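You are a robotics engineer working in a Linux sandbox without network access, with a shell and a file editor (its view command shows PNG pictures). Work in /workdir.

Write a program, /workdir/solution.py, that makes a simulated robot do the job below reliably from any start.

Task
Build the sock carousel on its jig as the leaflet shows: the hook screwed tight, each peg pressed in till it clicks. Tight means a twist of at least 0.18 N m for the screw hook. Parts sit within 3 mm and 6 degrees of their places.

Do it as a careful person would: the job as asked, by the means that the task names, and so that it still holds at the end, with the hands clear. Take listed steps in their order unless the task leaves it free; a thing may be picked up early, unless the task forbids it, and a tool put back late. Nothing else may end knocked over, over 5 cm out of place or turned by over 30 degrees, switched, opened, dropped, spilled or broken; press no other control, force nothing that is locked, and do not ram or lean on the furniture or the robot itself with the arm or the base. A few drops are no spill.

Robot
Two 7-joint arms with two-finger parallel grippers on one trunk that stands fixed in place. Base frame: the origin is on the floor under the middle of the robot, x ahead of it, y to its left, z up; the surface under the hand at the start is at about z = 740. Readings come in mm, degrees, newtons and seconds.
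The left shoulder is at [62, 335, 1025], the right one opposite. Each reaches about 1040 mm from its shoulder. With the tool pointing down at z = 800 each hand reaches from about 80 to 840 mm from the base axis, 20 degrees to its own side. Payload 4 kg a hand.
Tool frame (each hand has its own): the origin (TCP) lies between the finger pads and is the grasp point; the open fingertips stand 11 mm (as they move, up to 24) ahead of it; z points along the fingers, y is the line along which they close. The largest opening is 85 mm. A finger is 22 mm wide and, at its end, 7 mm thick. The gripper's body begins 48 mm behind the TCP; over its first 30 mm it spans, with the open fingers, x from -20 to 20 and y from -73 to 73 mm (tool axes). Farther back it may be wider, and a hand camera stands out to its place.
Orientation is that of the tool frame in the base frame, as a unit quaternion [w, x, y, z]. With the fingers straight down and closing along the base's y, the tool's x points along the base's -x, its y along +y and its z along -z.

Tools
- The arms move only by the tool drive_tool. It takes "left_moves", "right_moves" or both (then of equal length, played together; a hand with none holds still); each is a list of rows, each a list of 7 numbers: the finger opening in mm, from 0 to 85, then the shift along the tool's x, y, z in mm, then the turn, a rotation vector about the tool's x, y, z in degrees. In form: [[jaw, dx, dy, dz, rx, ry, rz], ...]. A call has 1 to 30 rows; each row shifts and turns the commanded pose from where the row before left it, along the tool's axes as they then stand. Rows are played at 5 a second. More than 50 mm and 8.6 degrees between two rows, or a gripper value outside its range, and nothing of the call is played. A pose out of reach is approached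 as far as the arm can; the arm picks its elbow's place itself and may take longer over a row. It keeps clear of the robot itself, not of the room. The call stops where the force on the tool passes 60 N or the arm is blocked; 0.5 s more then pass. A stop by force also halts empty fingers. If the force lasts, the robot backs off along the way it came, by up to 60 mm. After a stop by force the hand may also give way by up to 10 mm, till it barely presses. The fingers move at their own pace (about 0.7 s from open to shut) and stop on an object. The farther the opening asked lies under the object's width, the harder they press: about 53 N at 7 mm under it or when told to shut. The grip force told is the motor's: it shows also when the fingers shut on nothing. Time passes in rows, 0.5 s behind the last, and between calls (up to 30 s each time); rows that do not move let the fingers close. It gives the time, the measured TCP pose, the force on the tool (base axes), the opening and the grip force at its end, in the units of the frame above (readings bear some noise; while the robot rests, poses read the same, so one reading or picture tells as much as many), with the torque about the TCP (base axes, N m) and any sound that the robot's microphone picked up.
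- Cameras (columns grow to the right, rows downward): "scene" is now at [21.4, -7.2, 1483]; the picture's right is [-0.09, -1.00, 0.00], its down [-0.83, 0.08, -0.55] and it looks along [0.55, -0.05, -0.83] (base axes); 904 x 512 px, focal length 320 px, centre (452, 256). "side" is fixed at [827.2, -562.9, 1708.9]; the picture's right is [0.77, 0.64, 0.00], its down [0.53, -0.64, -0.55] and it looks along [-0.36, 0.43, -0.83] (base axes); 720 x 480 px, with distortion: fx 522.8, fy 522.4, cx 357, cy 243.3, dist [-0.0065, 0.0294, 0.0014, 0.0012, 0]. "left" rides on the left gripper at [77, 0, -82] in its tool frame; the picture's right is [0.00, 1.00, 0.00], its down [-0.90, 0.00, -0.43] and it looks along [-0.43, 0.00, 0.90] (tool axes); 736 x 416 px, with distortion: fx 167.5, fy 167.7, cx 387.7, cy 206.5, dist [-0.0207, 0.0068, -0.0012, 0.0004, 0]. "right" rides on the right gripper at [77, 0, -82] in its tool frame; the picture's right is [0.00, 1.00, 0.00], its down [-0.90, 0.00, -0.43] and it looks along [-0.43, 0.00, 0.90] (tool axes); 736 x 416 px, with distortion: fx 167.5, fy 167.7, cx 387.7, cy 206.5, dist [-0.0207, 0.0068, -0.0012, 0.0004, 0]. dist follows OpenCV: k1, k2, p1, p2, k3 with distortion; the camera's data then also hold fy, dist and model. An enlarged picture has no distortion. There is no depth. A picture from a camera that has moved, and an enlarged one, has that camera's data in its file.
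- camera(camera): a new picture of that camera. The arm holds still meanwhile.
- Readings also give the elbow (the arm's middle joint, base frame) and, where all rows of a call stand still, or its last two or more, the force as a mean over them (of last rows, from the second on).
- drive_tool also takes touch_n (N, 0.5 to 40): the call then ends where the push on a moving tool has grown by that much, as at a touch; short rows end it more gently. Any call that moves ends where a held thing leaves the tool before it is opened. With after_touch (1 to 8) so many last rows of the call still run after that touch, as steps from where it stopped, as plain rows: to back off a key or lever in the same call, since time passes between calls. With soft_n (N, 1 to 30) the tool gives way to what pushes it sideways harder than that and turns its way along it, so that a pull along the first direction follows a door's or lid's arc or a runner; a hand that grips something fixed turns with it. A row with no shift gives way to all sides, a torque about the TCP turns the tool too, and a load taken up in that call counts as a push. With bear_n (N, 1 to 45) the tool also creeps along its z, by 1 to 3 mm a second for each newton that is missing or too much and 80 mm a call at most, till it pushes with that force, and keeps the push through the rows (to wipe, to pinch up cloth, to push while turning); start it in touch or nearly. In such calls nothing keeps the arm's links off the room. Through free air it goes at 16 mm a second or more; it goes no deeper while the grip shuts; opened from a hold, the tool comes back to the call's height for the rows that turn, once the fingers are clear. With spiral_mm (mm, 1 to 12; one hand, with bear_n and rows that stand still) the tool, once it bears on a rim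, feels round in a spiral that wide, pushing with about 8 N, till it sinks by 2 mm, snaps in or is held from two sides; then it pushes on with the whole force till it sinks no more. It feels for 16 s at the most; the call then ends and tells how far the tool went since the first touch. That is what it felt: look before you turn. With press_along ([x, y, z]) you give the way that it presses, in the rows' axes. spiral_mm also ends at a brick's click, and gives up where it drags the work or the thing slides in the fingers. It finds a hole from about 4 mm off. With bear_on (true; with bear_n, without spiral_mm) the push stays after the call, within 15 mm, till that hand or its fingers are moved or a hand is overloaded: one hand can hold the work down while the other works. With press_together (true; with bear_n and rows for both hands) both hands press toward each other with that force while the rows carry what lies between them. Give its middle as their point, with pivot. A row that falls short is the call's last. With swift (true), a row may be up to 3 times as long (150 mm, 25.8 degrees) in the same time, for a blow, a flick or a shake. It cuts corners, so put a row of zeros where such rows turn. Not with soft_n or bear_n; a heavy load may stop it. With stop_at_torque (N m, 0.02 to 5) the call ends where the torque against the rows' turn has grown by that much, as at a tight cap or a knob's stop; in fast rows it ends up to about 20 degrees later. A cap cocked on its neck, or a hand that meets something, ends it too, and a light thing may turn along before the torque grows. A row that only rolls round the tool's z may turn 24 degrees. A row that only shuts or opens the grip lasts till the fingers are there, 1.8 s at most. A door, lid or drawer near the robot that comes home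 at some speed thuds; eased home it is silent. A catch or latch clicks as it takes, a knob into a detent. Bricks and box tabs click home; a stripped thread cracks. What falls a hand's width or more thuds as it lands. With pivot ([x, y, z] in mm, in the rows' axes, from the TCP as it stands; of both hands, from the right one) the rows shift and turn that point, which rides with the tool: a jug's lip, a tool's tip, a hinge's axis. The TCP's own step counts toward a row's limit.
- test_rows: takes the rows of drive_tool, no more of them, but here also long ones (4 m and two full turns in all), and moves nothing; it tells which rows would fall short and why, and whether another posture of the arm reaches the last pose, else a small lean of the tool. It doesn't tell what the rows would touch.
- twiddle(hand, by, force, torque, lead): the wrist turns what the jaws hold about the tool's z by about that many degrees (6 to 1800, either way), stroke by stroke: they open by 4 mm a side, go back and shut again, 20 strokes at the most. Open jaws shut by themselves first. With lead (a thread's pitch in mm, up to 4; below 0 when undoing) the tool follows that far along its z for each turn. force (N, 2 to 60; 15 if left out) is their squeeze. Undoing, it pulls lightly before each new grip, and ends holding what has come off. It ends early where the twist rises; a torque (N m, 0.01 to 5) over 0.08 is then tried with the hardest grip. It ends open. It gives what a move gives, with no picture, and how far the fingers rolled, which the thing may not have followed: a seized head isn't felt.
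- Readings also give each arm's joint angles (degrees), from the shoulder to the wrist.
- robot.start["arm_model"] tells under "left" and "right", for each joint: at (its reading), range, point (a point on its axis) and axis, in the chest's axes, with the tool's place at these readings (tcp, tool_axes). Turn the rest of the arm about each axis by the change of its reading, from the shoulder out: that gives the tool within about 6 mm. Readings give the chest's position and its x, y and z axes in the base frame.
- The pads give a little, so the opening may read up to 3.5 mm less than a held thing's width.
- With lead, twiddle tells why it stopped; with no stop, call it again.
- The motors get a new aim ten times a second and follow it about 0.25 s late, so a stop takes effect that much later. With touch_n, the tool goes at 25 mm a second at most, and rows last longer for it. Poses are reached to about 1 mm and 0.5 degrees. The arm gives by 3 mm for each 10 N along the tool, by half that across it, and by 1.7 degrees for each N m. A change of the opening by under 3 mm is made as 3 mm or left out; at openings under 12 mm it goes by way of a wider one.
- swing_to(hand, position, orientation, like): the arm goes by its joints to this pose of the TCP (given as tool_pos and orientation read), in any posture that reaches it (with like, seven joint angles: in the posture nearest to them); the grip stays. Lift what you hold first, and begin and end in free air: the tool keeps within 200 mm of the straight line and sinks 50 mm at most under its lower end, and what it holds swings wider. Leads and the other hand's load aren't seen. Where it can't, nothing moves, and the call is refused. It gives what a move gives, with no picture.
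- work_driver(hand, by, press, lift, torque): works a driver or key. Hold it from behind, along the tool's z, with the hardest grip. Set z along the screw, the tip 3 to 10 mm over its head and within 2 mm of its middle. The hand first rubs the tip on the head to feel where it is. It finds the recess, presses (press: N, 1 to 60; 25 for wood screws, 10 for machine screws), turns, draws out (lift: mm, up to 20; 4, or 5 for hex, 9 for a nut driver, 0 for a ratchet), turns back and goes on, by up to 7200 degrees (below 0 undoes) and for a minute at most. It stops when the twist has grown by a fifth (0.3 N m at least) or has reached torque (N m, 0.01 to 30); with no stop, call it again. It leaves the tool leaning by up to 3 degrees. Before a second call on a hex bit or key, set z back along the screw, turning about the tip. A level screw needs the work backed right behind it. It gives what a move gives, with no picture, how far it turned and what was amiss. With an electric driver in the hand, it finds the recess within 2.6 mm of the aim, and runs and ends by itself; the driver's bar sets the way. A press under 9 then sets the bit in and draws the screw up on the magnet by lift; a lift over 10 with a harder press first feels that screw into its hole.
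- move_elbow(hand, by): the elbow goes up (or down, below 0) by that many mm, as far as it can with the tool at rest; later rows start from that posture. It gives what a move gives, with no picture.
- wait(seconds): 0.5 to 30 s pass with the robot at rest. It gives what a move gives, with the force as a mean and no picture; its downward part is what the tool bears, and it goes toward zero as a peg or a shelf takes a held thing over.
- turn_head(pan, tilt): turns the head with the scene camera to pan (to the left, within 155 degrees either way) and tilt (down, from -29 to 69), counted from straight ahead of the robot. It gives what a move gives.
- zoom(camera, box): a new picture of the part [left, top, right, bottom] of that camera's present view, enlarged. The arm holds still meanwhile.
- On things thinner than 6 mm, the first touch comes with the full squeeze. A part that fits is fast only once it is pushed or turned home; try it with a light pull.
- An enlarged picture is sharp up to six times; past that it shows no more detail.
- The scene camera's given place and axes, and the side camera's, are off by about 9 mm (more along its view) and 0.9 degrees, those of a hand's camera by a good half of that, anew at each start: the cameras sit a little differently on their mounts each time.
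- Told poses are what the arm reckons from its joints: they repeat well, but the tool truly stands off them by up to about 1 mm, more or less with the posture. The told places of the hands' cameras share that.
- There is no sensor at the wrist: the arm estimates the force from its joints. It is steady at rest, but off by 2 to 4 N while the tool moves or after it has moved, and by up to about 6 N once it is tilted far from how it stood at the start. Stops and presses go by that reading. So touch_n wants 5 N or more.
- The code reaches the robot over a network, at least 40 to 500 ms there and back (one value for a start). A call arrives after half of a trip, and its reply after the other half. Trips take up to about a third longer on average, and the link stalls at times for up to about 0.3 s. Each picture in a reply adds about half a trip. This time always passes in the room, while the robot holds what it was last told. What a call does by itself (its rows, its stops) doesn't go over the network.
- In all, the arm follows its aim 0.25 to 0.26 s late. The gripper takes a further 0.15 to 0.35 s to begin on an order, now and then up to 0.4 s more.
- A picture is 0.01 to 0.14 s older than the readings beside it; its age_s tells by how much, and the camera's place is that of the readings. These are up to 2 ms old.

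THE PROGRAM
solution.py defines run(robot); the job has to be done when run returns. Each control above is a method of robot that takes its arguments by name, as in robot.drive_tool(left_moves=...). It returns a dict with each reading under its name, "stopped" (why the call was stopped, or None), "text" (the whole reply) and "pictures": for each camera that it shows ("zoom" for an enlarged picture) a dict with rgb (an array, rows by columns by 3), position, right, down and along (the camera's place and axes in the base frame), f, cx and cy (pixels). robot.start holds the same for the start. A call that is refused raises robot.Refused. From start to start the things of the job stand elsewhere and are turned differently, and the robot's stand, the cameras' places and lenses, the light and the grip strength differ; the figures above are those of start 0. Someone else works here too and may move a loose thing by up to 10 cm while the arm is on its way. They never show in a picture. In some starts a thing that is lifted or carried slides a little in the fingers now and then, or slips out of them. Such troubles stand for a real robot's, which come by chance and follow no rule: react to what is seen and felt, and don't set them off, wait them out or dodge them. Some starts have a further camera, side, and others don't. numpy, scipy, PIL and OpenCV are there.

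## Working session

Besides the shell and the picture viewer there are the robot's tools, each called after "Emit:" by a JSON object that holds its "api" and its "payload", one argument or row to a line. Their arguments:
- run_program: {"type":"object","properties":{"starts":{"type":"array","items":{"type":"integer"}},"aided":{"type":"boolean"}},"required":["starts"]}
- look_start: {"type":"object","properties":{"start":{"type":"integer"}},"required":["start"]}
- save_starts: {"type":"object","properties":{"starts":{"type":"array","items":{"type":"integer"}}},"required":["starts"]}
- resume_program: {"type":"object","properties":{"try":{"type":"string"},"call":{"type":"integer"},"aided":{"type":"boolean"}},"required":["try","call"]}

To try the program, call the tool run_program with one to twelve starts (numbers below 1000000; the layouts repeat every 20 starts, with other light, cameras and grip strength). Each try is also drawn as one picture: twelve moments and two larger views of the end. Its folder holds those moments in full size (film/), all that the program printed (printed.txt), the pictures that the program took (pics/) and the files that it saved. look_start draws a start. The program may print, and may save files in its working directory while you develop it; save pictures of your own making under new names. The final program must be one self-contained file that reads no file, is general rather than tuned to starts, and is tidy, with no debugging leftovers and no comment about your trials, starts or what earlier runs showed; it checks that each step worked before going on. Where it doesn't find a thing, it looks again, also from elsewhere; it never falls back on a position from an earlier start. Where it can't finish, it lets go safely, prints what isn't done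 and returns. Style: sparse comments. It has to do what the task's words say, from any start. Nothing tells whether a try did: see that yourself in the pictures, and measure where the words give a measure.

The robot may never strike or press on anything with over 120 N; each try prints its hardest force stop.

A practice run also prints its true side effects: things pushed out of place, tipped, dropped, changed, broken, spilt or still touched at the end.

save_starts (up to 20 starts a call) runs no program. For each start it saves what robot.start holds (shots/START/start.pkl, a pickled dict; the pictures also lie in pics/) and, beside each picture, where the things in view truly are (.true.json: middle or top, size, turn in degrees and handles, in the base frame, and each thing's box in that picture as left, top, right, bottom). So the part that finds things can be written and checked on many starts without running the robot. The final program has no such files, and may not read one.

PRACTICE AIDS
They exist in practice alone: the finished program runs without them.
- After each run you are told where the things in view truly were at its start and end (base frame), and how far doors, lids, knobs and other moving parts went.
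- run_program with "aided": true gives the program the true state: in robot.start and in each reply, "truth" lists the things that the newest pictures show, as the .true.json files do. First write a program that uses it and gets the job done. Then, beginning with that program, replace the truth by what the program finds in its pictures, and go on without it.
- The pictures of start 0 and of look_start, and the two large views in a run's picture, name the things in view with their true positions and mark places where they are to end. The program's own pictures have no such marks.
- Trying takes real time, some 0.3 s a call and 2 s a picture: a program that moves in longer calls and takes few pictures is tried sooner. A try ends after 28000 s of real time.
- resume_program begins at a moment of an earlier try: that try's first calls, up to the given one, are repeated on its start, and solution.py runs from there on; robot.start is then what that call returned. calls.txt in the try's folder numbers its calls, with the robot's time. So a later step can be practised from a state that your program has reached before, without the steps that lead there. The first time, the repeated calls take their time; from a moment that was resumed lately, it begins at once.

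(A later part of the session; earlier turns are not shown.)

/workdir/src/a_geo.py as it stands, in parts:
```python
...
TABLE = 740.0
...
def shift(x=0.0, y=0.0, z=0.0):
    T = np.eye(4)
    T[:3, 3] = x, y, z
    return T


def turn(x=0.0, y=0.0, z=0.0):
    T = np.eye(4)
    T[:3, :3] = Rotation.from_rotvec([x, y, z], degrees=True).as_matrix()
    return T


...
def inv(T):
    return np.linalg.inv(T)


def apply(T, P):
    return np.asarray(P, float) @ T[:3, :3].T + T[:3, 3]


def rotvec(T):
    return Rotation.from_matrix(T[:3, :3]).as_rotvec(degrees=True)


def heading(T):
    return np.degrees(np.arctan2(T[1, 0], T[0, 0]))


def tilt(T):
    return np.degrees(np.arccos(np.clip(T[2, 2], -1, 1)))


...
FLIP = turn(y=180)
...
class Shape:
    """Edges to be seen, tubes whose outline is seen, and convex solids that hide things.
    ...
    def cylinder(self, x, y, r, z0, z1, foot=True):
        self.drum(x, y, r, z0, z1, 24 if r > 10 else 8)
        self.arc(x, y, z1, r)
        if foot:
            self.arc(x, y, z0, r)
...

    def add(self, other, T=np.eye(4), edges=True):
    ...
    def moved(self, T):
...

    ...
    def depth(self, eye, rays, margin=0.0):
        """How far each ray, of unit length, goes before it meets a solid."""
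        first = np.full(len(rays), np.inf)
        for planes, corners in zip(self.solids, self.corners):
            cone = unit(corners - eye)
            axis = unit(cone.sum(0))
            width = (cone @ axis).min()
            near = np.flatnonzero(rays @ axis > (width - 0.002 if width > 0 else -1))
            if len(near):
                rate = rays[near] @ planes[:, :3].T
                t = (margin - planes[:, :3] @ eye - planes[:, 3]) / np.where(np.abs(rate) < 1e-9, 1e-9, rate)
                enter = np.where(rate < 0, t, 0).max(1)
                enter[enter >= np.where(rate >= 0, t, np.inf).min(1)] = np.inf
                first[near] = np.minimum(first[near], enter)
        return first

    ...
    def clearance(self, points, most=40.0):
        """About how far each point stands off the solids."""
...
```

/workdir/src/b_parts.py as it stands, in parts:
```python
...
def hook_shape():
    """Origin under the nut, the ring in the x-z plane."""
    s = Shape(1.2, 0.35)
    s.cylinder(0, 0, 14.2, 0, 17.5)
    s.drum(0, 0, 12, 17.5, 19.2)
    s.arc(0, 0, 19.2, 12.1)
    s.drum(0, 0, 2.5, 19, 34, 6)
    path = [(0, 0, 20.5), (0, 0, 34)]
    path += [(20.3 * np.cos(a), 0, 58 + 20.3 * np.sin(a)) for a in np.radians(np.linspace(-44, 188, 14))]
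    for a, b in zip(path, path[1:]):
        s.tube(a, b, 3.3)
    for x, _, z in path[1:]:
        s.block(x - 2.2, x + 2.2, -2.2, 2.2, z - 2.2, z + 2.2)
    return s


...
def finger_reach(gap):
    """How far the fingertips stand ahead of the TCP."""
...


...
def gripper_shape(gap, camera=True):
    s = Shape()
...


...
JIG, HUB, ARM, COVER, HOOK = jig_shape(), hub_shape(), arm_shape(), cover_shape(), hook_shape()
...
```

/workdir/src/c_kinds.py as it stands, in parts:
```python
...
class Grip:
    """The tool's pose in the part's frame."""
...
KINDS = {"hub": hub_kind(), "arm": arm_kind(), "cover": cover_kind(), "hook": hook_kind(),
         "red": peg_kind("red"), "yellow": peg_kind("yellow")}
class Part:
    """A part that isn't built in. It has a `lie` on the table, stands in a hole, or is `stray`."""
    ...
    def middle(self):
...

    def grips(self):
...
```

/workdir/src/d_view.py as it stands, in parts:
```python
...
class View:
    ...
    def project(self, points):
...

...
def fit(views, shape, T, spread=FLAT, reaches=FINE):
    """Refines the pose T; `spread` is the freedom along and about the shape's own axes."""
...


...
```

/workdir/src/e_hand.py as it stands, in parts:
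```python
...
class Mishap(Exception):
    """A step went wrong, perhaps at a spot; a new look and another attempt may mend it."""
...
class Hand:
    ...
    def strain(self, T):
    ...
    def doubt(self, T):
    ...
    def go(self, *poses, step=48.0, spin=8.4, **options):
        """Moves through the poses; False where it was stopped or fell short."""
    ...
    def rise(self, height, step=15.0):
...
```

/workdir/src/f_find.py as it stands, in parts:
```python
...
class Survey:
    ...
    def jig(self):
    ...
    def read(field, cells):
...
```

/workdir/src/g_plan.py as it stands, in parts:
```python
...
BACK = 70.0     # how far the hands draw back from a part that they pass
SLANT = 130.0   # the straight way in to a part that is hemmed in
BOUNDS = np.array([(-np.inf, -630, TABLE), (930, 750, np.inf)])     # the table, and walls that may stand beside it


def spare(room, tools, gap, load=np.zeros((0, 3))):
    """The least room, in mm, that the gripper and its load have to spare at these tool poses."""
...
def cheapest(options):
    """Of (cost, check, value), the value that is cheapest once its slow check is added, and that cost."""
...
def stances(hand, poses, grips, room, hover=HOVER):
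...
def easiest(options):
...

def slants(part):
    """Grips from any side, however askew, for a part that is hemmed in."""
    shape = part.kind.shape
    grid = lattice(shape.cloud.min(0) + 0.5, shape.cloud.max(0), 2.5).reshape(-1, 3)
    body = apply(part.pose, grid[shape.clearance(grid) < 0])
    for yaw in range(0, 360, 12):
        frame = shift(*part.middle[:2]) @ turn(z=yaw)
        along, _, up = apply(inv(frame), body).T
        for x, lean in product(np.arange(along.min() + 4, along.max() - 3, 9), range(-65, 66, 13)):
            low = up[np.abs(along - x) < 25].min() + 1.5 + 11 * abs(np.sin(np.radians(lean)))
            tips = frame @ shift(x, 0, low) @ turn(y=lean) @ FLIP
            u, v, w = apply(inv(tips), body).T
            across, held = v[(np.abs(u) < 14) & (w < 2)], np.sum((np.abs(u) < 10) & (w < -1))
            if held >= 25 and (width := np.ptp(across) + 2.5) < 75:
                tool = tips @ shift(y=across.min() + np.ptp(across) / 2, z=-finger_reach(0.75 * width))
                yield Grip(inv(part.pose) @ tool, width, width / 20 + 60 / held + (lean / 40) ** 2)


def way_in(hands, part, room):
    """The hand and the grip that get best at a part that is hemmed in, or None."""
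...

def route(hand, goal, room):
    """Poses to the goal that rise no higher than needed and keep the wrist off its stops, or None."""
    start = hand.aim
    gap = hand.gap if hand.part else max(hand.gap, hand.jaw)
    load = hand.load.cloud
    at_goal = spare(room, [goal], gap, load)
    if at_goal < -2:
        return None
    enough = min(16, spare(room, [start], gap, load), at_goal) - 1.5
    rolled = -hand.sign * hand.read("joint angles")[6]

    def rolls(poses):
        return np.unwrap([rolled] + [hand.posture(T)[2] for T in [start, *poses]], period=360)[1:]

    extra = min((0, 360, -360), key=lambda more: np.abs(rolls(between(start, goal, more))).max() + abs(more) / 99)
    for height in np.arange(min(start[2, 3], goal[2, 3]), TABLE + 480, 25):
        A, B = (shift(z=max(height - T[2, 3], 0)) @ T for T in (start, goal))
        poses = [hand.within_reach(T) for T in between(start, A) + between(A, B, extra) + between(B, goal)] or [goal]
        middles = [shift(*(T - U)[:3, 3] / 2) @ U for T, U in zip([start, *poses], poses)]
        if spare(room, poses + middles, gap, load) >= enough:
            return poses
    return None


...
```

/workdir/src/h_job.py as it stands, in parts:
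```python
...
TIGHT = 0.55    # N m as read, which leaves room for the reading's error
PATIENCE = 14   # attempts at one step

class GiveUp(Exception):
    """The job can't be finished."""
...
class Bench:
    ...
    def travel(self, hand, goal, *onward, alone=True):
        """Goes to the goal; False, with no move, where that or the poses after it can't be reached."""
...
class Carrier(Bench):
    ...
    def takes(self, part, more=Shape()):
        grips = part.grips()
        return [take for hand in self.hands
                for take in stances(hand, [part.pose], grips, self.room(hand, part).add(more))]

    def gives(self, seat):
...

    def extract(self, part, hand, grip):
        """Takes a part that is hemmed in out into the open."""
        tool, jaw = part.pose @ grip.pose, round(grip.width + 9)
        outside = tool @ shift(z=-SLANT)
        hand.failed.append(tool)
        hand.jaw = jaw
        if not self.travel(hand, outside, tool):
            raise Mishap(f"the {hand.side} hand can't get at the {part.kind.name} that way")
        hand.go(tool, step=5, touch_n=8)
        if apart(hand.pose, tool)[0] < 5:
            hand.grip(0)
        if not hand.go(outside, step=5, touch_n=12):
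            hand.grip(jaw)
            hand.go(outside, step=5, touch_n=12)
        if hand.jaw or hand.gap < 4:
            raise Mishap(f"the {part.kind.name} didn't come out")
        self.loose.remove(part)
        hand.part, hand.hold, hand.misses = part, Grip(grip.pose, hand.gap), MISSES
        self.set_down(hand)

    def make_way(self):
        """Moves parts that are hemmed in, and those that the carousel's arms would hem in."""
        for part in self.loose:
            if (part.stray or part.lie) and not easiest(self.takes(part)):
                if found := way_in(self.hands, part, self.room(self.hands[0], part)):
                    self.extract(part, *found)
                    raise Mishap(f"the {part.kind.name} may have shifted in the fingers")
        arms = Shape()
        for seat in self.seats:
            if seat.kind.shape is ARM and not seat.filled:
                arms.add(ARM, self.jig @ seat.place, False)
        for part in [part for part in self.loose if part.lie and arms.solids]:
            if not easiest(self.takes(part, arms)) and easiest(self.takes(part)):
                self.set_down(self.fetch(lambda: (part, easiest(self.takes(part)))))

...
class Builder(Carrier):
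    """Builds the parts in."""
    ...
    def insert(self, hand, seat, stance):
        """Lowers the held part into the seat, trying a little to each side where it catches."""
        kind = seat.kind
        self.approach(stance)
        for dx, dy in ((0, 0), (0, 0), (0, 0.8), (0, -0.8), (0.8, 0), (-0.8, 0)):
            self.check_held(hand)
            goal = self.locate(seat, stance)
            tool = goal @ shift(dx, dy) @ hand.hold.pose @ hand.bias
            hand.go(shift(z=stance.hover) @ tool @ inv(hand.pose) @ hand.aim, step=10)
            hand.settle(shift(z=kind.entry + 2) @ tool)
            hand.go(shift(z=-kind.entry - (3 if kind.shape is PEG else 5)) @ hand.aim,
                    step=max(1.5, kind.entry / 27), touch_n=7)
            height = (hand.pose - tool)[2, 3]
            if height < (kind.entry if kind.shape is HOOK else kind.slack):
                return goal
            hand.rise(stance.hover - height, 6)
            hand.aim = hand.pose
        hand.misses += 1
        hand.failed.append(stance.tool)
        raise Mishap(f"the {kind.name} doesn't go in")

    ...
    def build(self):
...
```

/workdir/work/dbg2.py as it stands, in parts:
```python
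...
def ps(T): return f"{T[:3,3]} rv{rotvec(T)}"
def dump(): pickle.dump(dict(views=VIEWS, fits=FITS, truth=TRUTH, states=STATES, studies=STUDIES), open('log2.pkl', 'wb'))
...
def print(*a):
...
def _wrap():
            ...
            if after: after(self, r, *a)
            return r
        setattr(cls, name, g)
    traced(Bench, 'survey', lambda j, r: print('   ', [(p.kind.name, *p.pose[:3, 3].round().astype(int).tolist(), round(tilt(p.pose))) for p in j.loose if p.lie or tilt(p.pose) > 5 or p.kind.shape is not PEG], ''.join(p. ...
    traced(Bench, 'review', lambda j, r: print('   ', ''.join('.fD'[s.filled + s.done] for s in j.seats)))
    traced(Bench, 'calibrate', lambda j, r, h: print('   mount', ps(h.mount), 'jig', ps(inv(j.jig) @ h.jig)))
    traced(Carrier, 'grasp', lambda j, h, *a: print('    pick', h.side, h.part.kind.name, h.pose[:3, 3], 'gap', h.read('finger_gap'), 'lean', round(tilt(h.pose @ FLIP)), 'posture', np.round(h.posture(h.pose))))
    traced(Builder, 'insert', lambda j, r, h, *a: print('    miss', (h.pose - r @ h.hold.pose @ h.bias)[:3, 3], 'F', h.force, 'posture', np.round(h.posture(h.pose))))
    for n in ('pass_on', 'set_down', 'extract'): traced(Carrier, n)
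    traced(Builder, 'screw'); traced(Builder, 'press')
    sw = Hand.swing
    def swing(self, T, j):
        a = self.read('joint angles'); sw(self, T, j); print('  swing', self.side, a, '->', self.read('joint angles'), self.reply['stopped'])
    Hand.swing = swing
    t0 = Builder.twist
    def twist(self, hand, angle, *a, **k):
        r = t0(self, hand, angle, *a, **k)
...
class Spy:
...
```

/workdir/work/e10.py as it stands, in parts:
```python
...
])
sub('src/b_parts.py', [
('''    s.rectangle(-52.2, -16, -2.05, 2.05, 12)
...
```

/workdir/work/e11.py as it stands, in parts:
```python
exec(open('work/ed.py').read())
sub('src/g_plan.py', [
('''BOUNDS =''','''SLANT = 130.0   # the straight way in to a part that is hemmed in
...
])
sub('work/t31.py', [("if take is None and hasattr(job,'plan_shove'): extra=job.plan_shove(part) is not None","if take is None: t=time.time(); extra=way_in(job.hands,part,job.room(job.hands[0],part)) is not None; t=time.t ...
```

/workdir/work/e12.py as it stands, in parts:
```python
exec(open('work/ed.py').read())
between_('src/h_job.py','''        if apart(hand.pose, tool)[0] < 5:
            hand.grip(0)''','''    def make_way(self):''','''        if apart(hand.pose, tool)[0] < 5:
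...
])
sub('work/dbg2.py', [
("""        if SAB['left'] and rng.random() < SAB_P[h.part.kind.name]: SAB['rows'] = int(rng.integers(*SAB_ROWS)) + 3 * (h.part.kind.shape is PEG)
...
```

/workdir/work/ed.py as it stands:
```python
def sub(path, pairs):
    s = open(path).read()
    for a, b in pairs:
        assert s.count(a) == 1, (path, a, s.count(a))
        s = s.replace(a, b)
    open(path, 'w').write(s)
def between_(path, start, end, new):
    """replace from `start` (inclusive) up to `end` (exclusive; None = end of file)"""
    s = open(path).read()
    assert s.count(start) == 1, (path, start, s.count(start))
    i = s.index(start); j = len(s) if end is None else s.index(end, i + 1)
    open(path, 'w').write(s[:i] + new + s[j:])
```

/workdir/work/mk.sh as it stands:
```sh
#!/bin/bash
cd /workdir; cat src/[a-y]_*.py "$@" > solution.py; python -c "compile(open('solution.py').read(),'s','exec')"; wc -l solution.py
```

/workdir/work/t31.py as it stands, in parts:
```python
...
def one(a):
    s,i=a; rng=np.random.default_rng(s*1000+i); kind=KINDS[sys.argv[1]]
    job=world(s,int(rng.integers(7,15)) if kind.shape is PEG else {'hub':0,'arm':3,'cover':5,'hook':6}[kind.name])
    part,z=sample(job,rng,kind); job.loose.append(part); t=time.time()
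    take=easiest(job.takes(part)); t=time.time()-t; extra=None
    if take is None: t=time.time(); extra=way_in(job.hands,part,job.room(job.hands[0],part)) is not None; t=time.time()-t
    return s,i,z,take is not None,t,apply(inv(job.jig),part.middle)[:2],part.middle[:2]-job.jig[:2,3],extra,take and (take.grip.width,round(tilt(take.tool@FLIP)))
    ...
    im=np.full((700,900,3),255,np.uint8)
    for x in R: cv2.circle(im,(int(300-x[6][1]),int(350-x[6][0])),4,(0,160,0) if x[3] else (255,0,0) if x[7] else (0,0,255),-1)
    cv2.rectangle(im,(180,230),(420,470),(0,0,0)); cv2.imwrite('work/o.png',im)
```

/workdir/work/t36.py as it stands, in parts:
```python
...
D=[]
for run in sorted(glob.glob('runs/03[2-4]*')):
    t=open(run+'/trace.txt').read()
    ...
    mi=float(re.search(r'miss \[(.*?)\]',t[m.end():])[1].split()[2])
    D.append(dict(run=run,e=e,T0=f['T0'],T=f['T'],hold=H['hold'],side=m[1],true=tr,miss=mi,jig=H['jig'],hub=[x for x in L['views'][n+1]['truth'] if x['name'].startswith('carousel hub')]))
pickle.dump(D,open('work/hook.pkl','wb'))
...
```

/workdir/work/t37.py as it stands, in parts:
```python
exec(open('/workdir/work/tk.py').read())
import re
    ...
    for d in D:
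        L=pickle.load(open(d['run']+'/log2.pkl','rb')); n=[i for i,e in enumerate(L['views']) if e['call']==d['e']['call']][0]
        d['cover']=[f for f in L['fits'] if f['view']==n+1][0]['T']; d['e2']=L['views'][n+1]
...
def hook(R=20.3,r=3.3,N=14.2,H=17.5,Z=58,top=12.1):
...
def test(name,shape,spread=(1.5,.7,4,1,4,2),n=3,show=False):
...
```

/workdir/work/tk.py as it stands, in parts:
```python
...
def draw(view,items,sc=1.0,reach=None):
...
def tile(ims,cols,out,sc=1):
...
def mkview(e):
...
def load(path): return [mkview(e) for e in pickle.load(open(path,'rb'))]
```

```bash
cd /workdir; cat > work/t38.py <<'E'
exec(open('/workdir/work/t37.py').read().split("if __name__")[0])
ims=[]
for name in ('034_start42','033_start18','034_start16','034_start23','033_start5','032_start7'):
    d=[d for d in D if d['run'].endswith(name)][0]
    v=mkview(d['e']); v.mask=gripper_shape(d['e']['gap'],False).moved(v.tool)
    held=hook(N=14.45).moved(inv(d['hold'][0])); T=v.tool
    for k in range(3): T,s=fit([v],held,T,(1.5,.7,4,1,4,2))
    im=draw(v,[(held,T),(COVER,d['cover'])],2.0); c=(v.project(apply(T@inv(d['hold'][0]),np.array([[0,0,25.]])))[0]*2).astype(int)
    print(name,d['side'],rotvec(d['hold'][0]),ps(v.hand.mount))
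    ims.append(im[max(c[1]-330,0):c[1]+330,c[0]-230:c[0]+230])
tile(ims,3,'/workdir/work/o.png')
E
python work/t38.py
```

```text
034_start42 left [   0.85 -179.83    0.01] [-3.12  3.21 -2.  ] rv[0.65 0.7  0.4 ]
033_start18 left [  -0.05 -179.06    0.02] [-0.72 -2.64 -9.24] rv[-0.14  0.   -0.25]
034_start16 left [  -0.1  -179.2    -0.34] [ 0.9  -2.18  4.35] rv[ 0.02 -0.21  0.29]
034_start23 right [-179.93    0.45    0.46] [-1.16  1.59  4.61] rv[ 0.15 -0.09 -0.62]
033_start5 right [-179.97    0.98   -2.19] [-1.74  5.1   2.43] rv[ 0.12  0.32 -0.17]
032_start7 right [179.96  -0.75   3.27] [1.21 1.91 1.93] rv[ 0.27 -0.42 -0.25]
```

View /workdir/work/o.png

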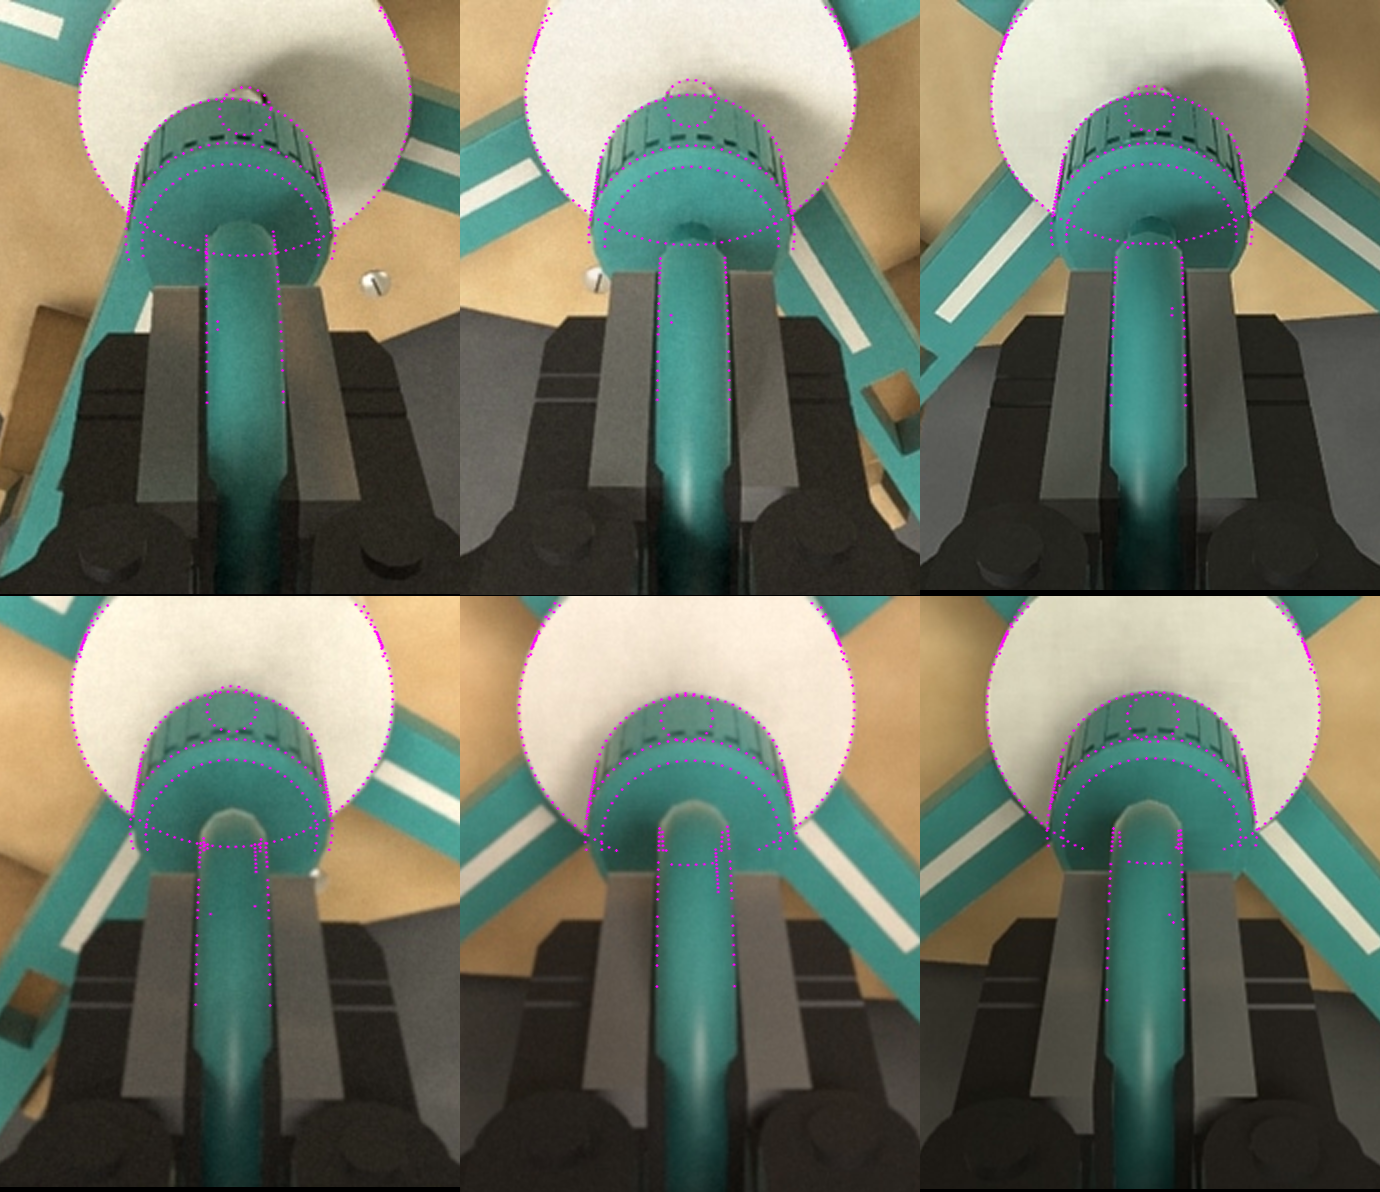

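```bash
cd /workdir; cat > work/t39.py <<'E'
exec(open('/workdir/work/tk.py').read())
R=[]
for run in sorted(glob.glob('runs/03[2-4]*')):
    L=pickle.load(open(run+'/log2.pkl','rb'))
    last=None
    for e in L['truth']:
        h=[x for x in e['truth'] if x['name'].startswith('screw')]; u=[x for x in e['truth'] if x['name'].startswith('carousel hub')]
        if h and u and abs(h[0]['centre'][2]-885)<1.5: last=(h[0],u[0])
    if not last: continue
    h,u=last; d=np.subtract(h['centre'],u['centre']); st=L['states'][max(L['states'])]
    yaw=heading(st['jig']@st['seats'][6][2])
    R.append([*apply(turn(z=-yaw),d)[:2],h['tilt']])
print(h); R=np.array(R); print(R.mean(0),R.std(0),len(R))
E
python work/t39.py
```

```text
{'name': 'screw hook', 'centre': [463.0, 50.0, 885.0], 'size': [48.0, 28.0, 82.0], 'yaw': -141.0, 'tilt': 0, 'foot_top_z': [844.0, 926.0]}
[0.66 0.1  0.  ] [0.52 0.28 0.  ] 28
```

```bash
cd /workdir; cat > work/t40.py <<'E'
exec(open('/workdir/work/t37.py').read().split("if __name__")[0])
for N in (14.45,14.55):
  R=[]
  for d in D:
    if d['hold'] is None: continue
    v=mkview(d['e']); v.mask=gripper_shape(d['e']['gap'],False).moved(v.tool)
    held=hook(N=N).moved(inv(d['hold'][0])); T=v.tool
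    for k in range(3): T,s=fit([v],held,T,(1.5,.7,4,1,4,2))
    R.append(d['miss']+(T@inv(d['hold'][0]))[2,3]-(d['T']@inv(d['hold'][0]))[2,3])
  print(N,np.sort(R))
test('N14.5',hook(N=14.5)); test('N14.5 H17.8',hook(N=14.5,H=17.3,top=12.3))
E
python work/t40.py
```

```text
14.45 [ 7.41  7.5   7.52  7.66  7.82  7.86  7.86  7.95  8.    8.04  8.04  8.08  8.13  8.18  8.26  8.33  8.62  8.93  9.03  9.38 10.65 11.44 11.71 11.75 12.   12.45]
14.55 [ 6.6   6.62  6.75  6.85  6.9   6.9   7.02  7.13  7.15  7.18  7.2   7.25  7.28  7.3   7.47  7.47  7.5   7.77  8.54  8.64  9.95 10.54 10.55 10.62 10.64 11.52]
N14.5                  R mean [-0.43  0.01  0.38  0.88] sd [0.43 0.5  0.41] L mean [ 1.22 -0.1  -0.13  0.85] sd [0.77 0.7  0.44]
N14.5 H17.8            R mean [-0.91  0.02  0.16  0.88] sd [0.37 0.51 0.4 ] L mean [ 0.78 -0.13 -0.01  0.85] sd [0.78 0.7  0.55]
```

```bash
cd /workdir; cp -r src bak/src_034b; python - <<'E'
exec(open('work/ed.py').read())
sub('src/b_parts.py',[("s.cylinder(0, 0, 14.2, 0, 17.5)","s.cylinder(0, 0, 14.5, 0, 17.5)")])
between_('src/g_plan.py','def slants(part):','def route(','''def covered(part, room):
    """Whether a part that lies low down would catch on something if it were lifted."""
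    points = apply(part.pose, part.kind.shape.cloud)
    lifted = np.vstack([points + (0, 0, z) for z in range(20, 130, 10)])
    return points[:, 2].max() < TABLE + 66 and room.clearance(lifted).min() < 2


def pokes(part):
    """Tool poses, however askew, with an edge of the shut fingertips on top of the part."""
    body, down = part.kind.shape.moved(part.pose), np.array([[0.0, 0, -1]])
    for point in {tuple(handle[0]) for handle in part.kind.handles}:
        over = apply(part.pose, point) - 100 * down[0]
        top = over + body.depth(over, down, 0.5) * down[0]
        for yaw, lean, roll in product(range(0, 360, 20), (10, 25, 40, 52, 64), range(0, 360, 90)):
            T = shift(*top) @ turn(z=yaw) @ turn(y=lean) @ turn(z=roll) @ FLIP
            yield T @ shift(*np.sign(T[2, :2].round(2)) * (11, 7), -finger_reach(0))


def way_out(tool):
    """Poses that draw the fingertips off a part and out along the tool."""
    return [shift(z=LIFT) @ tool @ shift(z=-back) for back in np.linspace(0, SLANT, 6)]


def raking(hands, part, room, ways):
    """The hand, its pose and which of the (cost, way) it best drags the part along, or None."""
    def tight(hand, tool, way):
        drag = [shift(*way * share) @ tool for share in (0.25, 0.5, 0.75, 1)]
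        out = way_out(drag[-1])
        return hand.strain(drag[-1]) + hand.strain(out[-1]) if spare(room, drag + out, 0) > 0 else np.inf

    whole, options = Shape().add(room).add(part.kind.shape, part.pose), []
    for tool in pokes(part):
        out = way_out(tool)
        askew = (tilt(tool @ FLIP) / 40) ** 2 + np.linalg.norm(apply(tool, (0, 0, 24)) - part.middle) / 30
        costs = {hand: askew + hand.strain(tool) + hand.strain(out[-1]) + hand.doubt(tool) for hand in hands}
        hand = min(hands, key=costs.get)
        if costs[hand] < np.inf and spare(room, [tool], 0) > 0 and spare(whole, out, 0) > 0:
            options += [(costs[hand] + cost, partial(tight, hand, tool, way), (hand, tool, way)) for cost, way in ways]
    return cheapest(options)[0]


''')
sub('src/g_plan.py',[("SLANT = 130.0   # the straight way in to a part that is hemmed in\n","SLANT = 130.0   # the straight way in to a part that is hemmed in\nLIFT = 9.0      # how far over that part it ends\n")])
between_('src/h_job.py','    def extract(self','        arms = Shape()','''    def ways_out(self, part, room):
        """Shifts along which a part can slide to where it can be gripped, with their costs."""
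        points, front = apply(part.pose, part.kind.shape.cloud), min(self.jig[0, 3] - 90, part.middle[0])
        points[:, 2] = np.maximum(points[:, 2], points[:, 2].min() + 5)
        enough, ways = min(room.clearance(points).min() - 1, 1), []
        for yaw in range(0, 360, 20):
            for length in range(10, 121, 10):
                way = length * turn(z=yaw)[:3, 0]
                if part.middle[0] + way[0] < front or room.clearance(points + way).min() < enough:
                    break
                if length % 30 == 0 and (take := easiest(self.takes(Part(part.kind, shift(*way) @ part.pose, part.lie)))):
                    ways.append((length / 100 + take.strain + take.squeeze, way))
        return ways

    def rake(self, part):
        """Drags a part that is hemmed in into the open, under the shut fingertips."""
        room = self.room(self.hands[0], part)
        found = raking(self.hands, part, room, self.ways_out(part, room))
        if found is None:
            return
        hand, tool, way = found
        out = way_out(tool)
        hand.failed.append(tool)
        hand.jaw = 0.0
        if self.travel(hand, out[-1], tool):
            if hand.go(out[0], step=5, touch_n=8):
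                hand.go(shift(z=-6) @ tool, step=2, touch_n=7)
                hand.rise(-2.5)
                hand.go(shift(*way) @ hand.aim, step=4, touch_n=16)
                hand.rise(LIFT)
            hand.go(hand.aim @ shift(z=-SLANT), step=5, touch_n=12)
        raise Mishap(f"the {part.kind.name} was hemmed in and may lie elsewhere now")

    def make_way(self):
        """Moves parts that are hemmed in, and those that the carousel's arms would hem in."""
        for part in self.loose:
            if (part.stray or part.lie) and not easiest(self.takes(part)):
                self.rake(part)
''')
sub('src/h_job.py',[
("""        grips = part.grips()
        return [take for hand in self.hands
                for take in stances(hand, [part.pose], grips, self.room(hand, part).add(more))]
""","""        grips, rooms = part.grips(), {hand: self.room(hand, part).add(more) for hand in self.hands}
        return [take for hand, room in rooms.items() if not covered(part, room)
                for take in stances(hand, [part.pose], grips, room)]
"""),
("""        for dx, dy in ((0, 0), (0, 0), (0, 0.8), (0, -0.8), (0.8, 0), (-0.8, 0)):
""","""        play, limit = (1.6, THREAD + 3 * hand.misses) if kind.shape is HOOK else (0.8, kind.slack)
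        for dx, dy in play * np.array([(0, 0), (0, 0), (0, 1), (0, -1), (1, 0), (-1, 0)]):
"""),
("            if height < (kind.entry if kind.shape is HOOK else kind.slack):\n","            if height < limit:\n"),
("PATIENCE = 14 ","THREAD = 9.5    # the hook stands less than this too high once the stud is in its nut\nPATIENCE = 14 "),
])
E
grep -n "^def apply" -A4 src/a_geo.py; grep -n "^def shift" -A6 src/a_geo.py
```

```text
40:def apply(T, P):
41-    return np.asarray(P, float) @ T[:3, :3].T + T[:3, 3]
42-
43-
44-def rotvec(T):
20:def shift(x=0.0, y=0.0, z=0.0):
21-    T = np.eye(4)
22-    T[:3, 3] = x, y, z
23-    return T
24-
25-
26-def turn(x=0.0, y=0.0, z=0.0):
```

```bash
cd /workdir; python - <<'E'
exec(open('work/ed.py').read())
between_('src/h_job.py','    def ways_out(self','    def rake(','''    def drags(self, part, room):
        """Shifts along which a part can slide to where it can be gripped, with their costs."""
        start, middle, ways = part.pose, part.middle, []
        points = apply(start, part.kind.shape.cloud)
        points[:, 2] = np.maximum(points[:, 2], points[:, 2].min() + 5)
        enough = min(room.clearance(points).min() - 1, 1)
        for yaw in range(0, 360, 20):
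            for length in range(10, 121, 10):
                way = length * turn(z=yaw)[:3, 0]
                near_edge = way[0] < 0 and middle[0] + way[0] < self.jig[0, 3] - 90
                if near_edge or room.clearance(points + way).min() < enough:
                    break
                part.pose = shift(*way) @ start
                if length % 30 == 0 and (take := easiest(self.takes(part))):
                    ways.append((length / 100 + take.strain + take.squeeze, way))
        part.pose = start
        return ways

''')
sub('src/h_job.py',[("self.ways_out(part, room)","self.drags(part, room)")])
sub('work/t31.py',[("extra=way_in(job.hands,part,job.room(job.hands[0],part)) is not None; t=time.time()-t","room=job.room(job.hands[0],part); ways=job.drags(part,room); r=raking(job.hands,part,room,ways); extra=r is not None; t=time.time()-t; print(s,i,z,len(ways),round(t),r and (r[0].side,round(tilt(r[1]@FLIP)),r[2].round()),flush=True)")])
sub('work/dbg2.py',[("'extract'","'rake'")])
E
timeout 570 python work/t31.py red 12 | tail -50
```

```text
13 2 12 5 5 None
11 11 12 12 3 ('left', 10, array([15., 26.,  0.]))
12 0 0 29 3 ('left', 10, array([30.,  0.,  0.]))
13 4 0 36 4 ('right', 10, array([30.,  0.,  0.]))
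12 1 12 1 2 None
13 6 12 7 4 None
12 2 12 8 3 None
12 4 12 6 3 ('left', 10, array([ 56., -21.,   0.]))
13 7 12 5 5 None
12 5 12 15 4 ('left', 10, array([-56., -21.,   0.]))
13 8 0 1 3 ('left', 25, array([ 21., 118.,   0.]))
15 0 0 9 3 ('left', 10, array([-56., -21.,   0.]))
13 10 12 7 4 None
15 3 12 13 3 ('right', 40, array([-16., -89.,   0.]))
15 4 12 4 2 ('left', 52, array([-23., -19.,   0.]))
14 0 12 30 5 ('left', 10, array([-5., 30.,  0.]))
14 1 12 1 2 None
15 5 12 5 3 ('left', 10, array([-56., -21.,   0.]))
14 2 0 33 2 ('right', 10, array([ 10., -59.,   0.]))
15 6 0 9 3 None
14 3 0 20 2 ('right', 10, array([ 30., -52.,   0.]))
14 7 0 11 2 None
14 8 12 0 2 None
15 8 12 16 6 ('left', 10, array([-56., -21.,   0.]))
15 9 0 31 2 ('right', 10, array([60.,  0.,  0.]))
15 10 12 4 4 None
14 10 12 19 8 ('right', 10, array([ 23., -19.,   0.]))
15 11 12 5 3 None
14 11 12 0 2 None
16 3 12 4 3 None
17 7 0 20 3 ('left', 25, array([-56., -21.,   0.]))
17 10 12 16 4 ('left', 52, array([-46., -39.,   0.]))
16 7 12 7 5 None
16 8 12 2 3 ('right', 40, array([ 69., -58.,   0.]))
17 11 12 7 4 ('left', 64, array([10., 59.,  0.]))
17 1 12 9 2 ('left', 52, array([ 10., -59.,   0.]))
18 2 12 1 3 ('left', 25, array([-92.,  77.,   0.]))
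18 4 12 16 3 ('left', 40, array([-45.,  78.,   0.]))
17 3 12 9 4 ('right', 40, array([ 10., -59.,   0.]))
18 8 12 12 3 ('right', 52, array([-15., -26.,   0.]))
18 10 12 2 2 None
19 0 12 0 2 None
17 4 12 23 7 ('left', 10, array([ 15., -26.,   0.]))
19 2 12 21 4 ('right', 25, array([-30., -52.,   0.]))
19 4 0 15 2 ('left', 52, array([-46., -39.,   0.]))
19 9 12 4 3 None
19 10 0 24 4 ('right', 10, array([ 5., 30.,  0.]))
z 0 132 ok 0.78 time 4.7 shove Counter({True: 24, False: 5})
z 12 108 ok 0.06 time 8.0 shove Counter({True: 53, False: 48})
Counter({None: 130, (19, 0): 70, (19, 9): 15, (19, 17): 8, (19, 25): 5, (28, 9): 5, (28, 17): 3, (28, 0): 3, (28, 25): 1})/workdir/src/g_plan.py:93: RuntimeWarning: invalid value encountered in multiply
  top = over + body.depth(over, down, 0.5) * down[0]
/workdir/src/g_plan.py:95: RuntimeWarning: invalid value encountered in matmul
  T = shift(*top) @ turn(z=yaw) @ turn(y=lean) @ turn(z=roll) @ FLIP
/workdir/src/g_plan.py:93: RuntimeWarning: invalid value encountered in multiply
  top = over + body.depth(over, down, 0.5) * down[0]
/workdir/src/g_plan.py:95: RuntimeWarning: invalid value encountered in matmul
  T = shift(*top) @ turn(z=yaw) @ turn(y=lean) @ turn(z=roll) @ FLIP
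```

```bash
cd /workdir; python - <<'E'
exec(open('work/ed.py').read())
sub('src/a_geo.py',[("""                t = (margin - planes[:, :3] @ eye - planes[:, 3]) / np.where(np.abs(rate) < 1e-9, 1e-9, rate)
""","""                rate[np.abs(rate) < 1e-9] = 1e-9
                t = (margin - planes[:, :3] @ eye - planes[:, 3]) / rate
""")])
sub('work/t31.py',[("; print(s,i,z,len(ways),round(t),r and (r[0].side,round(tilt(r[1]@FLIP)),r[2].round()),flush=True)","; extra=extra if ways else 0.5"),("(255,0,0) if x[7] else","(0,0,0) if x[7]==.5 else (255,0,0) if x[7] else")])
E
timeout 570 python work/t31.py red 16 | tail -50
```

```text
z 0 178 ok 0.79 time 5.5 shove Counter({True: 33, 0.5: 3, False: 2})
z 12 142 ok 0.07 time 7.5 shove Counter({True: 84, False: 36, 0.5: 12})
Counter({None: 170, (19, 0): 90, (19, 9): 19, (19, 17): 14, (28, 17): 7, (19, 25): 6, (28, 9): 6, (28, 0): 5, (28, 25): 3})
```

View /workdir/work/o.png

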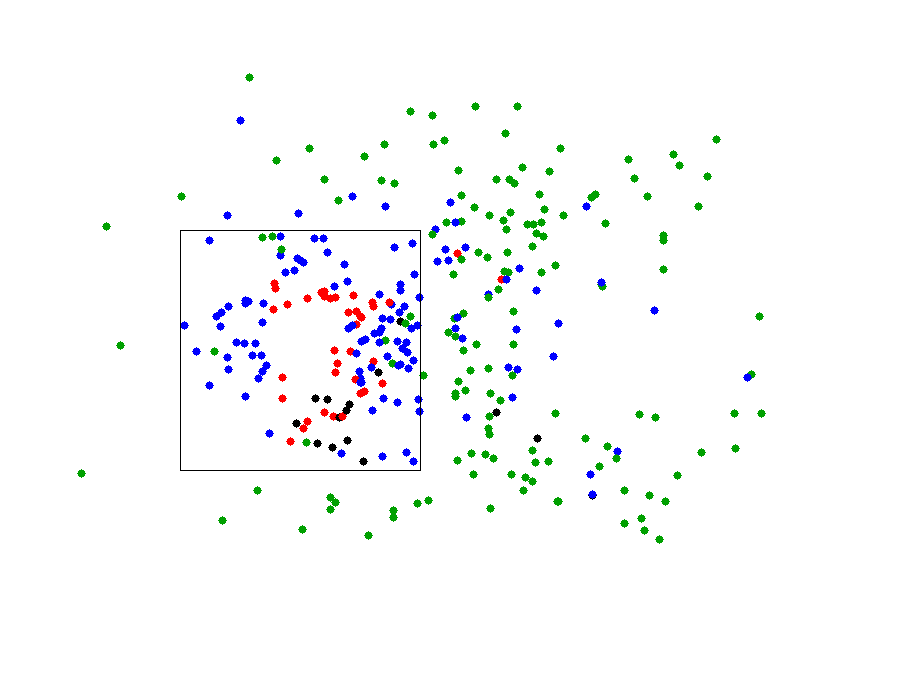

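```bash
cd /workdir; sed -i 's/self.jig\[0, 3\] - 90$/self.jig[0, 3] - 112/' src/h_job.py; grep -n "near_edge =" src/h_job.py; for k in cover hook arm; do echo $k; timeout 190 python work/t31.py $k 4 | cut -c1-200; done
```

```text
392:                near_edge = way[0] < 0 and middle[0] + way[0] < self.jig[0, 3] - 112
cover
z 0 51 ok 0.94 time 6.9 shove Counter({True: 3})
z 12 29 ok 0.17 time 9.1 shove Counter({True: 23, False: 1})
Counter({(58, 0): 43, None: 27, (58, 9): 6, (58, 25): 2, (58, 17): 2})
hook
z 0 75 ok 0.93 time 4.6 shove Counter({True: 5})
z 12 5 ok 0.8 time 4.0 shove Counter({True: 1})
Counter({(28, 0): 31, (28, 9): 7, None: 6, (28, 13): 6, (19, 6): 6, (19, 8): 5, (19, 7): 5, (28, 2): 4, (28, 24): 3, (19, 12): 2, (19, 17): 2, (28, 28): 1, (28, 17): 1, (19, 31): 1})
arm
z 0 42 ok 0.83 time 5.7 shove Counter({True: 7})
z 12 38 ok 0.45 time 5.3 shove Counter({True: 20, 0.5: 1})
Counter({(20, 0): 32, None: 28, (20, 9): 14, (20, 17): 5, (20, 25): 1})
```

```bash
cd /workdir; head -c 1500 work/st.py; echo; echo ----; head -c 1200 work/dev.py; echo; grep -l "STATE\b\|restore" work/*.py
```

```text
import re,sys,glob,collections,numpy as np
D=collections.defaultdict(list)
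for f in sorted(glob.glob(f'/workdir/runs/{sys.argv[1]}*/trace.txt')):
    L=open(f).read().split('\n'); kind=None; best={}
    for i,l in enumerate(L):
        m=re.match(r'\[\d+\] t\S+ (pick|insert|pass_on|press) ?(\w+)? ?(\w+)?',l)
        if m: kind=m.group(3) or 'press'
        m=re.match(r'    v(\d+) (\w+) .* ([\d.]+) x ([\d.]+)$',l)
        if m:
            k=kind
            if m.group(2)=='sight':
                nx=[re.match(r'\[\d+\] t\S+ pick \w+ (\w+)',x) for x in L[i:i+6]]; nx=[x for x in nx if x]
                if nx: k=nx[0].group(1)
            key=(int(m.group(1)),m.group(2),k); s,e=float(m.group(3)),float(m.group(4))
            if s*e>=best.get(key,(0,0))[0]*best.get(key,(0,0))[1]: best[key]=(s,e)
    for (v,w,k),x in best.items(): D[w,'peg' if k in('red','yellow') else k].append(x)
for k,v in sorted(D.items(),key=str):
    v=np.array(v); print(k,len(v),'share',np.percentile(v[:,0],[0,5,50]).round(2),'expl',np.percentile(v[:,1],[0,5,50]).round(2),'prod',np.sort(v.prod(1))[:4].round(2))

----
import numpy as np, cv2, pickle
from scipy.spatial.transform import Rotation as Rot
np.set_printoptions(precision=2, suppress=True, linewidth=200)
def qR(q): return Rot.from_quat([q[1],q[2],q[3],q[0]]).as_matrix()
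def Rz(a): return Rot.from_euler('z',a,degrees=True).as_matrix()
def Ry(a): return Rot.from_euler('y',a,degrees=True).as_matrix()
def Rx(a): return Rot.from_euler('x',a,degrees=True).as_matrix()
DOWN=np.diag([-1.,1,-1])
def down(yaw,pitch=0): return Rz(yaw)@DOWN@Ry(pitch)
class Dev:
    def __init__(s,robot):
        s.r=robot; s.last=robot.start; s.cmd={h:(np.array(s.last[h+'_tool_pos']),DOWN.copy()) for h in('left','right')}; s.jaw={'left':85,'right':85}; s.log=[]
    def pose(s,h): return np.array(s.last[h+'_tool_pos']), qR(s.last[h+'_orientation'])
    def call(s,name,**k):
        r=getattr(s.r,name)(**k)
        if 'left_tool_pos' in r: s.last=r
        return r
    def rows(s,h,p,R,step=40,rstep=8,jaw=None):
        p0,R0=s.cmd[h]
        if jaw is not None: s.jaw[h]=jaw
        rv=Rot.from_matrix(R0.T@R).as_rotvec(degrees=True)
        n=int(max(1,np.ceil(np.linalg.norm(p-p0)/step),np.ceil(np.linalg.norm(rv)/rstep)))
        out=[]; Rc=R0; dR=Rot.from_rotvec(rv/n,
```

```bash
cd /workdir; cat > work/res.py <<'E'
# usage: res.py STEPS RUN:CALL ... -> work/dbg3.py (append after dbg2.py)
import sys,pickle,glob,base64
S={}
for a in sys.argv[2:]:
    r,c=a.split(':'); d=glob.glob(f'/workdir/runs/{r}')[0]; L=pickle.load(open(d+'/log2.pkl','rb'))
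    k=int(c); assert k in L['states'],[x for x in L['states'] if abs(x-k)<60]
    t=[float(l.split()[1]) for l in open(d+'/calls.txt') if l.split()[0]==c][0]; S[t]=L['states'][k]; print(a,t)
open('/workdir/work/dbg3.py','w').write(f'''
import base64
SABOTAGE = False
_S = pickle.loads(base64.b64decode({base64.b64encode(pickle.dumps(S))!r}))
def run(robot):
    st = _S[min(_S, key=lambda t: abs(t - robot.start['t']))]
    spy = Spy(robot); spy.start = dict(robot.start, pictures={{s: dict(h['lens'], rgb=np.zeros((416, 736, 3))) for s, h in zip(('left', 'right'), st['hands'])}})
    j = Builder(spy); j.jig, j.rest, j.leaflet = st['jig'], st['rest'], st['leaflet']
    mk = lambda p: p and Part(KINDS[p[0]], p[1], None if p[2] is None else KINDS[p[0]].lies[p[2]], p[3])
    j.loose = [mk(p) for p in st['loose']]
    for s, x in zip(j.seats, st['seats']): s.filled, s.done, s.place = x
    for h, x in zip(j.hands, st['hands']):
        h.mount, h.bias, h.jig, h.jaw, h.part = x['mount'], x['bias'], x['jig'], x['jaw'], mk(x['part'])
        if h.part: h.hold = Grip(*x['hold'])
    goal = sum(s.done for s in j.seats) + {sys.argv[1]}; adv = j.advance; n = [0]
    def advance():
        n[0] += 1
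        if sum(s.done for s in j.seats) >= goal or n[0] > 4 + 3 * {sys.argv[1]}: raise GiveUp('enough')
        adv()
    j.advance = advance
    try: j.build()
    except GiveUp as e: print('Stopped', e)
    finally: dump()
''')
E
python work/res.py 2 034_start40:772 034_start44:670 034_start47:237 034_start48:347 && work/mk.sh work/dbg2.py work/dbg3.py
```

```text
034_start40:772 1168.4
034_start44:670 1055.0
034_start47:237 332.8
034_start48:347 577.3
2328 solution.py
```

Emit:
{"api": "resume_program", "payload": {
  "try": "034_start47",
  "call": 237,
  "aided": true
}}

```text
start 47: the program ran to its end; ended at 1050 s after 443 calls; force stops 0; side effects: none; picture: runs/035_start47/film.png
truly, at the start (base frame, mm): carousel hub middle [554.0, -89.0, 763.0], turned -72.0 degrees; carousel arm middle [290.0, 349.0, 746.0], turned 93.0 degrees; carousel arm middle [367.0, 482.0, 746.0], turned 111.0 degrees; carousel arm middle [443.0, 328.0, 746.0], turned 100.0 degrees; carousel arm middle [565.0, 215.0, 746.0], turned -77.0 degrees; hub cover middle [531.0, -217.0, 745.0], turned 103.0 degrees; red hanging peg middle [362.0, -176.0, 787.0], turned -95.0 degrees; yellow hanging peg middle [418.0, -230.0, 787.0], turned -95.0 degrees; red hanging peg middle [413.0, -280.0, 787.0], turned -95.0 degrees; yellow hanging peg middle [349.0, -325.0, 787.0], turned -95.0 degrees; red hanging peg middle [358.0, -225.0, 787.0], turned -95.0 degrees; yellow hanging peg middle [422.0, -181.0, 787.0], turned -95.0 degrees; red hanging peg middle [354.0, -275.0, 787.0], turned -95.0 degrees; yellow hanging peg middle [409.0, -330.0, 787.0], turned -95.0 degrees; screw hook middle [211.0, -164.0, 751.0], turned 152.0 degrees; peg rest middle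 [386.0, -253.0, 775.0], turned -95.0 degrees
truly, at the end (base frame, mm): carousel hub middle [363.0, 100.0, 833.0], turned 41.0 degrees; carousel arm middle [303.0, 161.0, 828.0], turned 136.0 degrees; carousel arm middle [423.0, 39.0, 828.0], turned -44.0 degrees; carousel arm middle [302.0, 40.0, 828.0], turned -134.0 degrees; carousel arm middle [425.0, 161.0, 828.0], turned 45.0 degrees; hub cover middle [363.0, 101.0, 839.0], turned 12.0 degrees; red hanging peg middle [362.0, -176.0, 787.0], turned -95.0 degrees; yellow hanging peg middle [418.0, -230.0, 787.0], turned -95.0 degrees; red hanging peg middle [413.0, -280.0, 787.0], turned -95.0 degrees; yellow hanging peg middle [349.0, -325.0, 787.0], turned -95.0 degrees; red hanging peg middle [358.0, -225.0, 787.0], turned -95.0 degrees; yellow hanging peg middle [422.0, -181.0, 787.0], turned -95.0 degrees; red hanging peg middle [354.0, -275.0, 787.0], turned -95.0 degrees; yellow hanging peg middle [409.0, -330.0, 787.0], turned -95.0 degrees; screw hook middle [362.0, 101.0, 885.0], turned 136.0 degrees; peg rest middle [386.0, -253.0, 775.0], turned -95.0 degrees
[95] Trying again: the cover was hemmed in and may lie elsewhere now.
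[143] Trying again: the cover isn't where it was.
[443] Stopped enough
```

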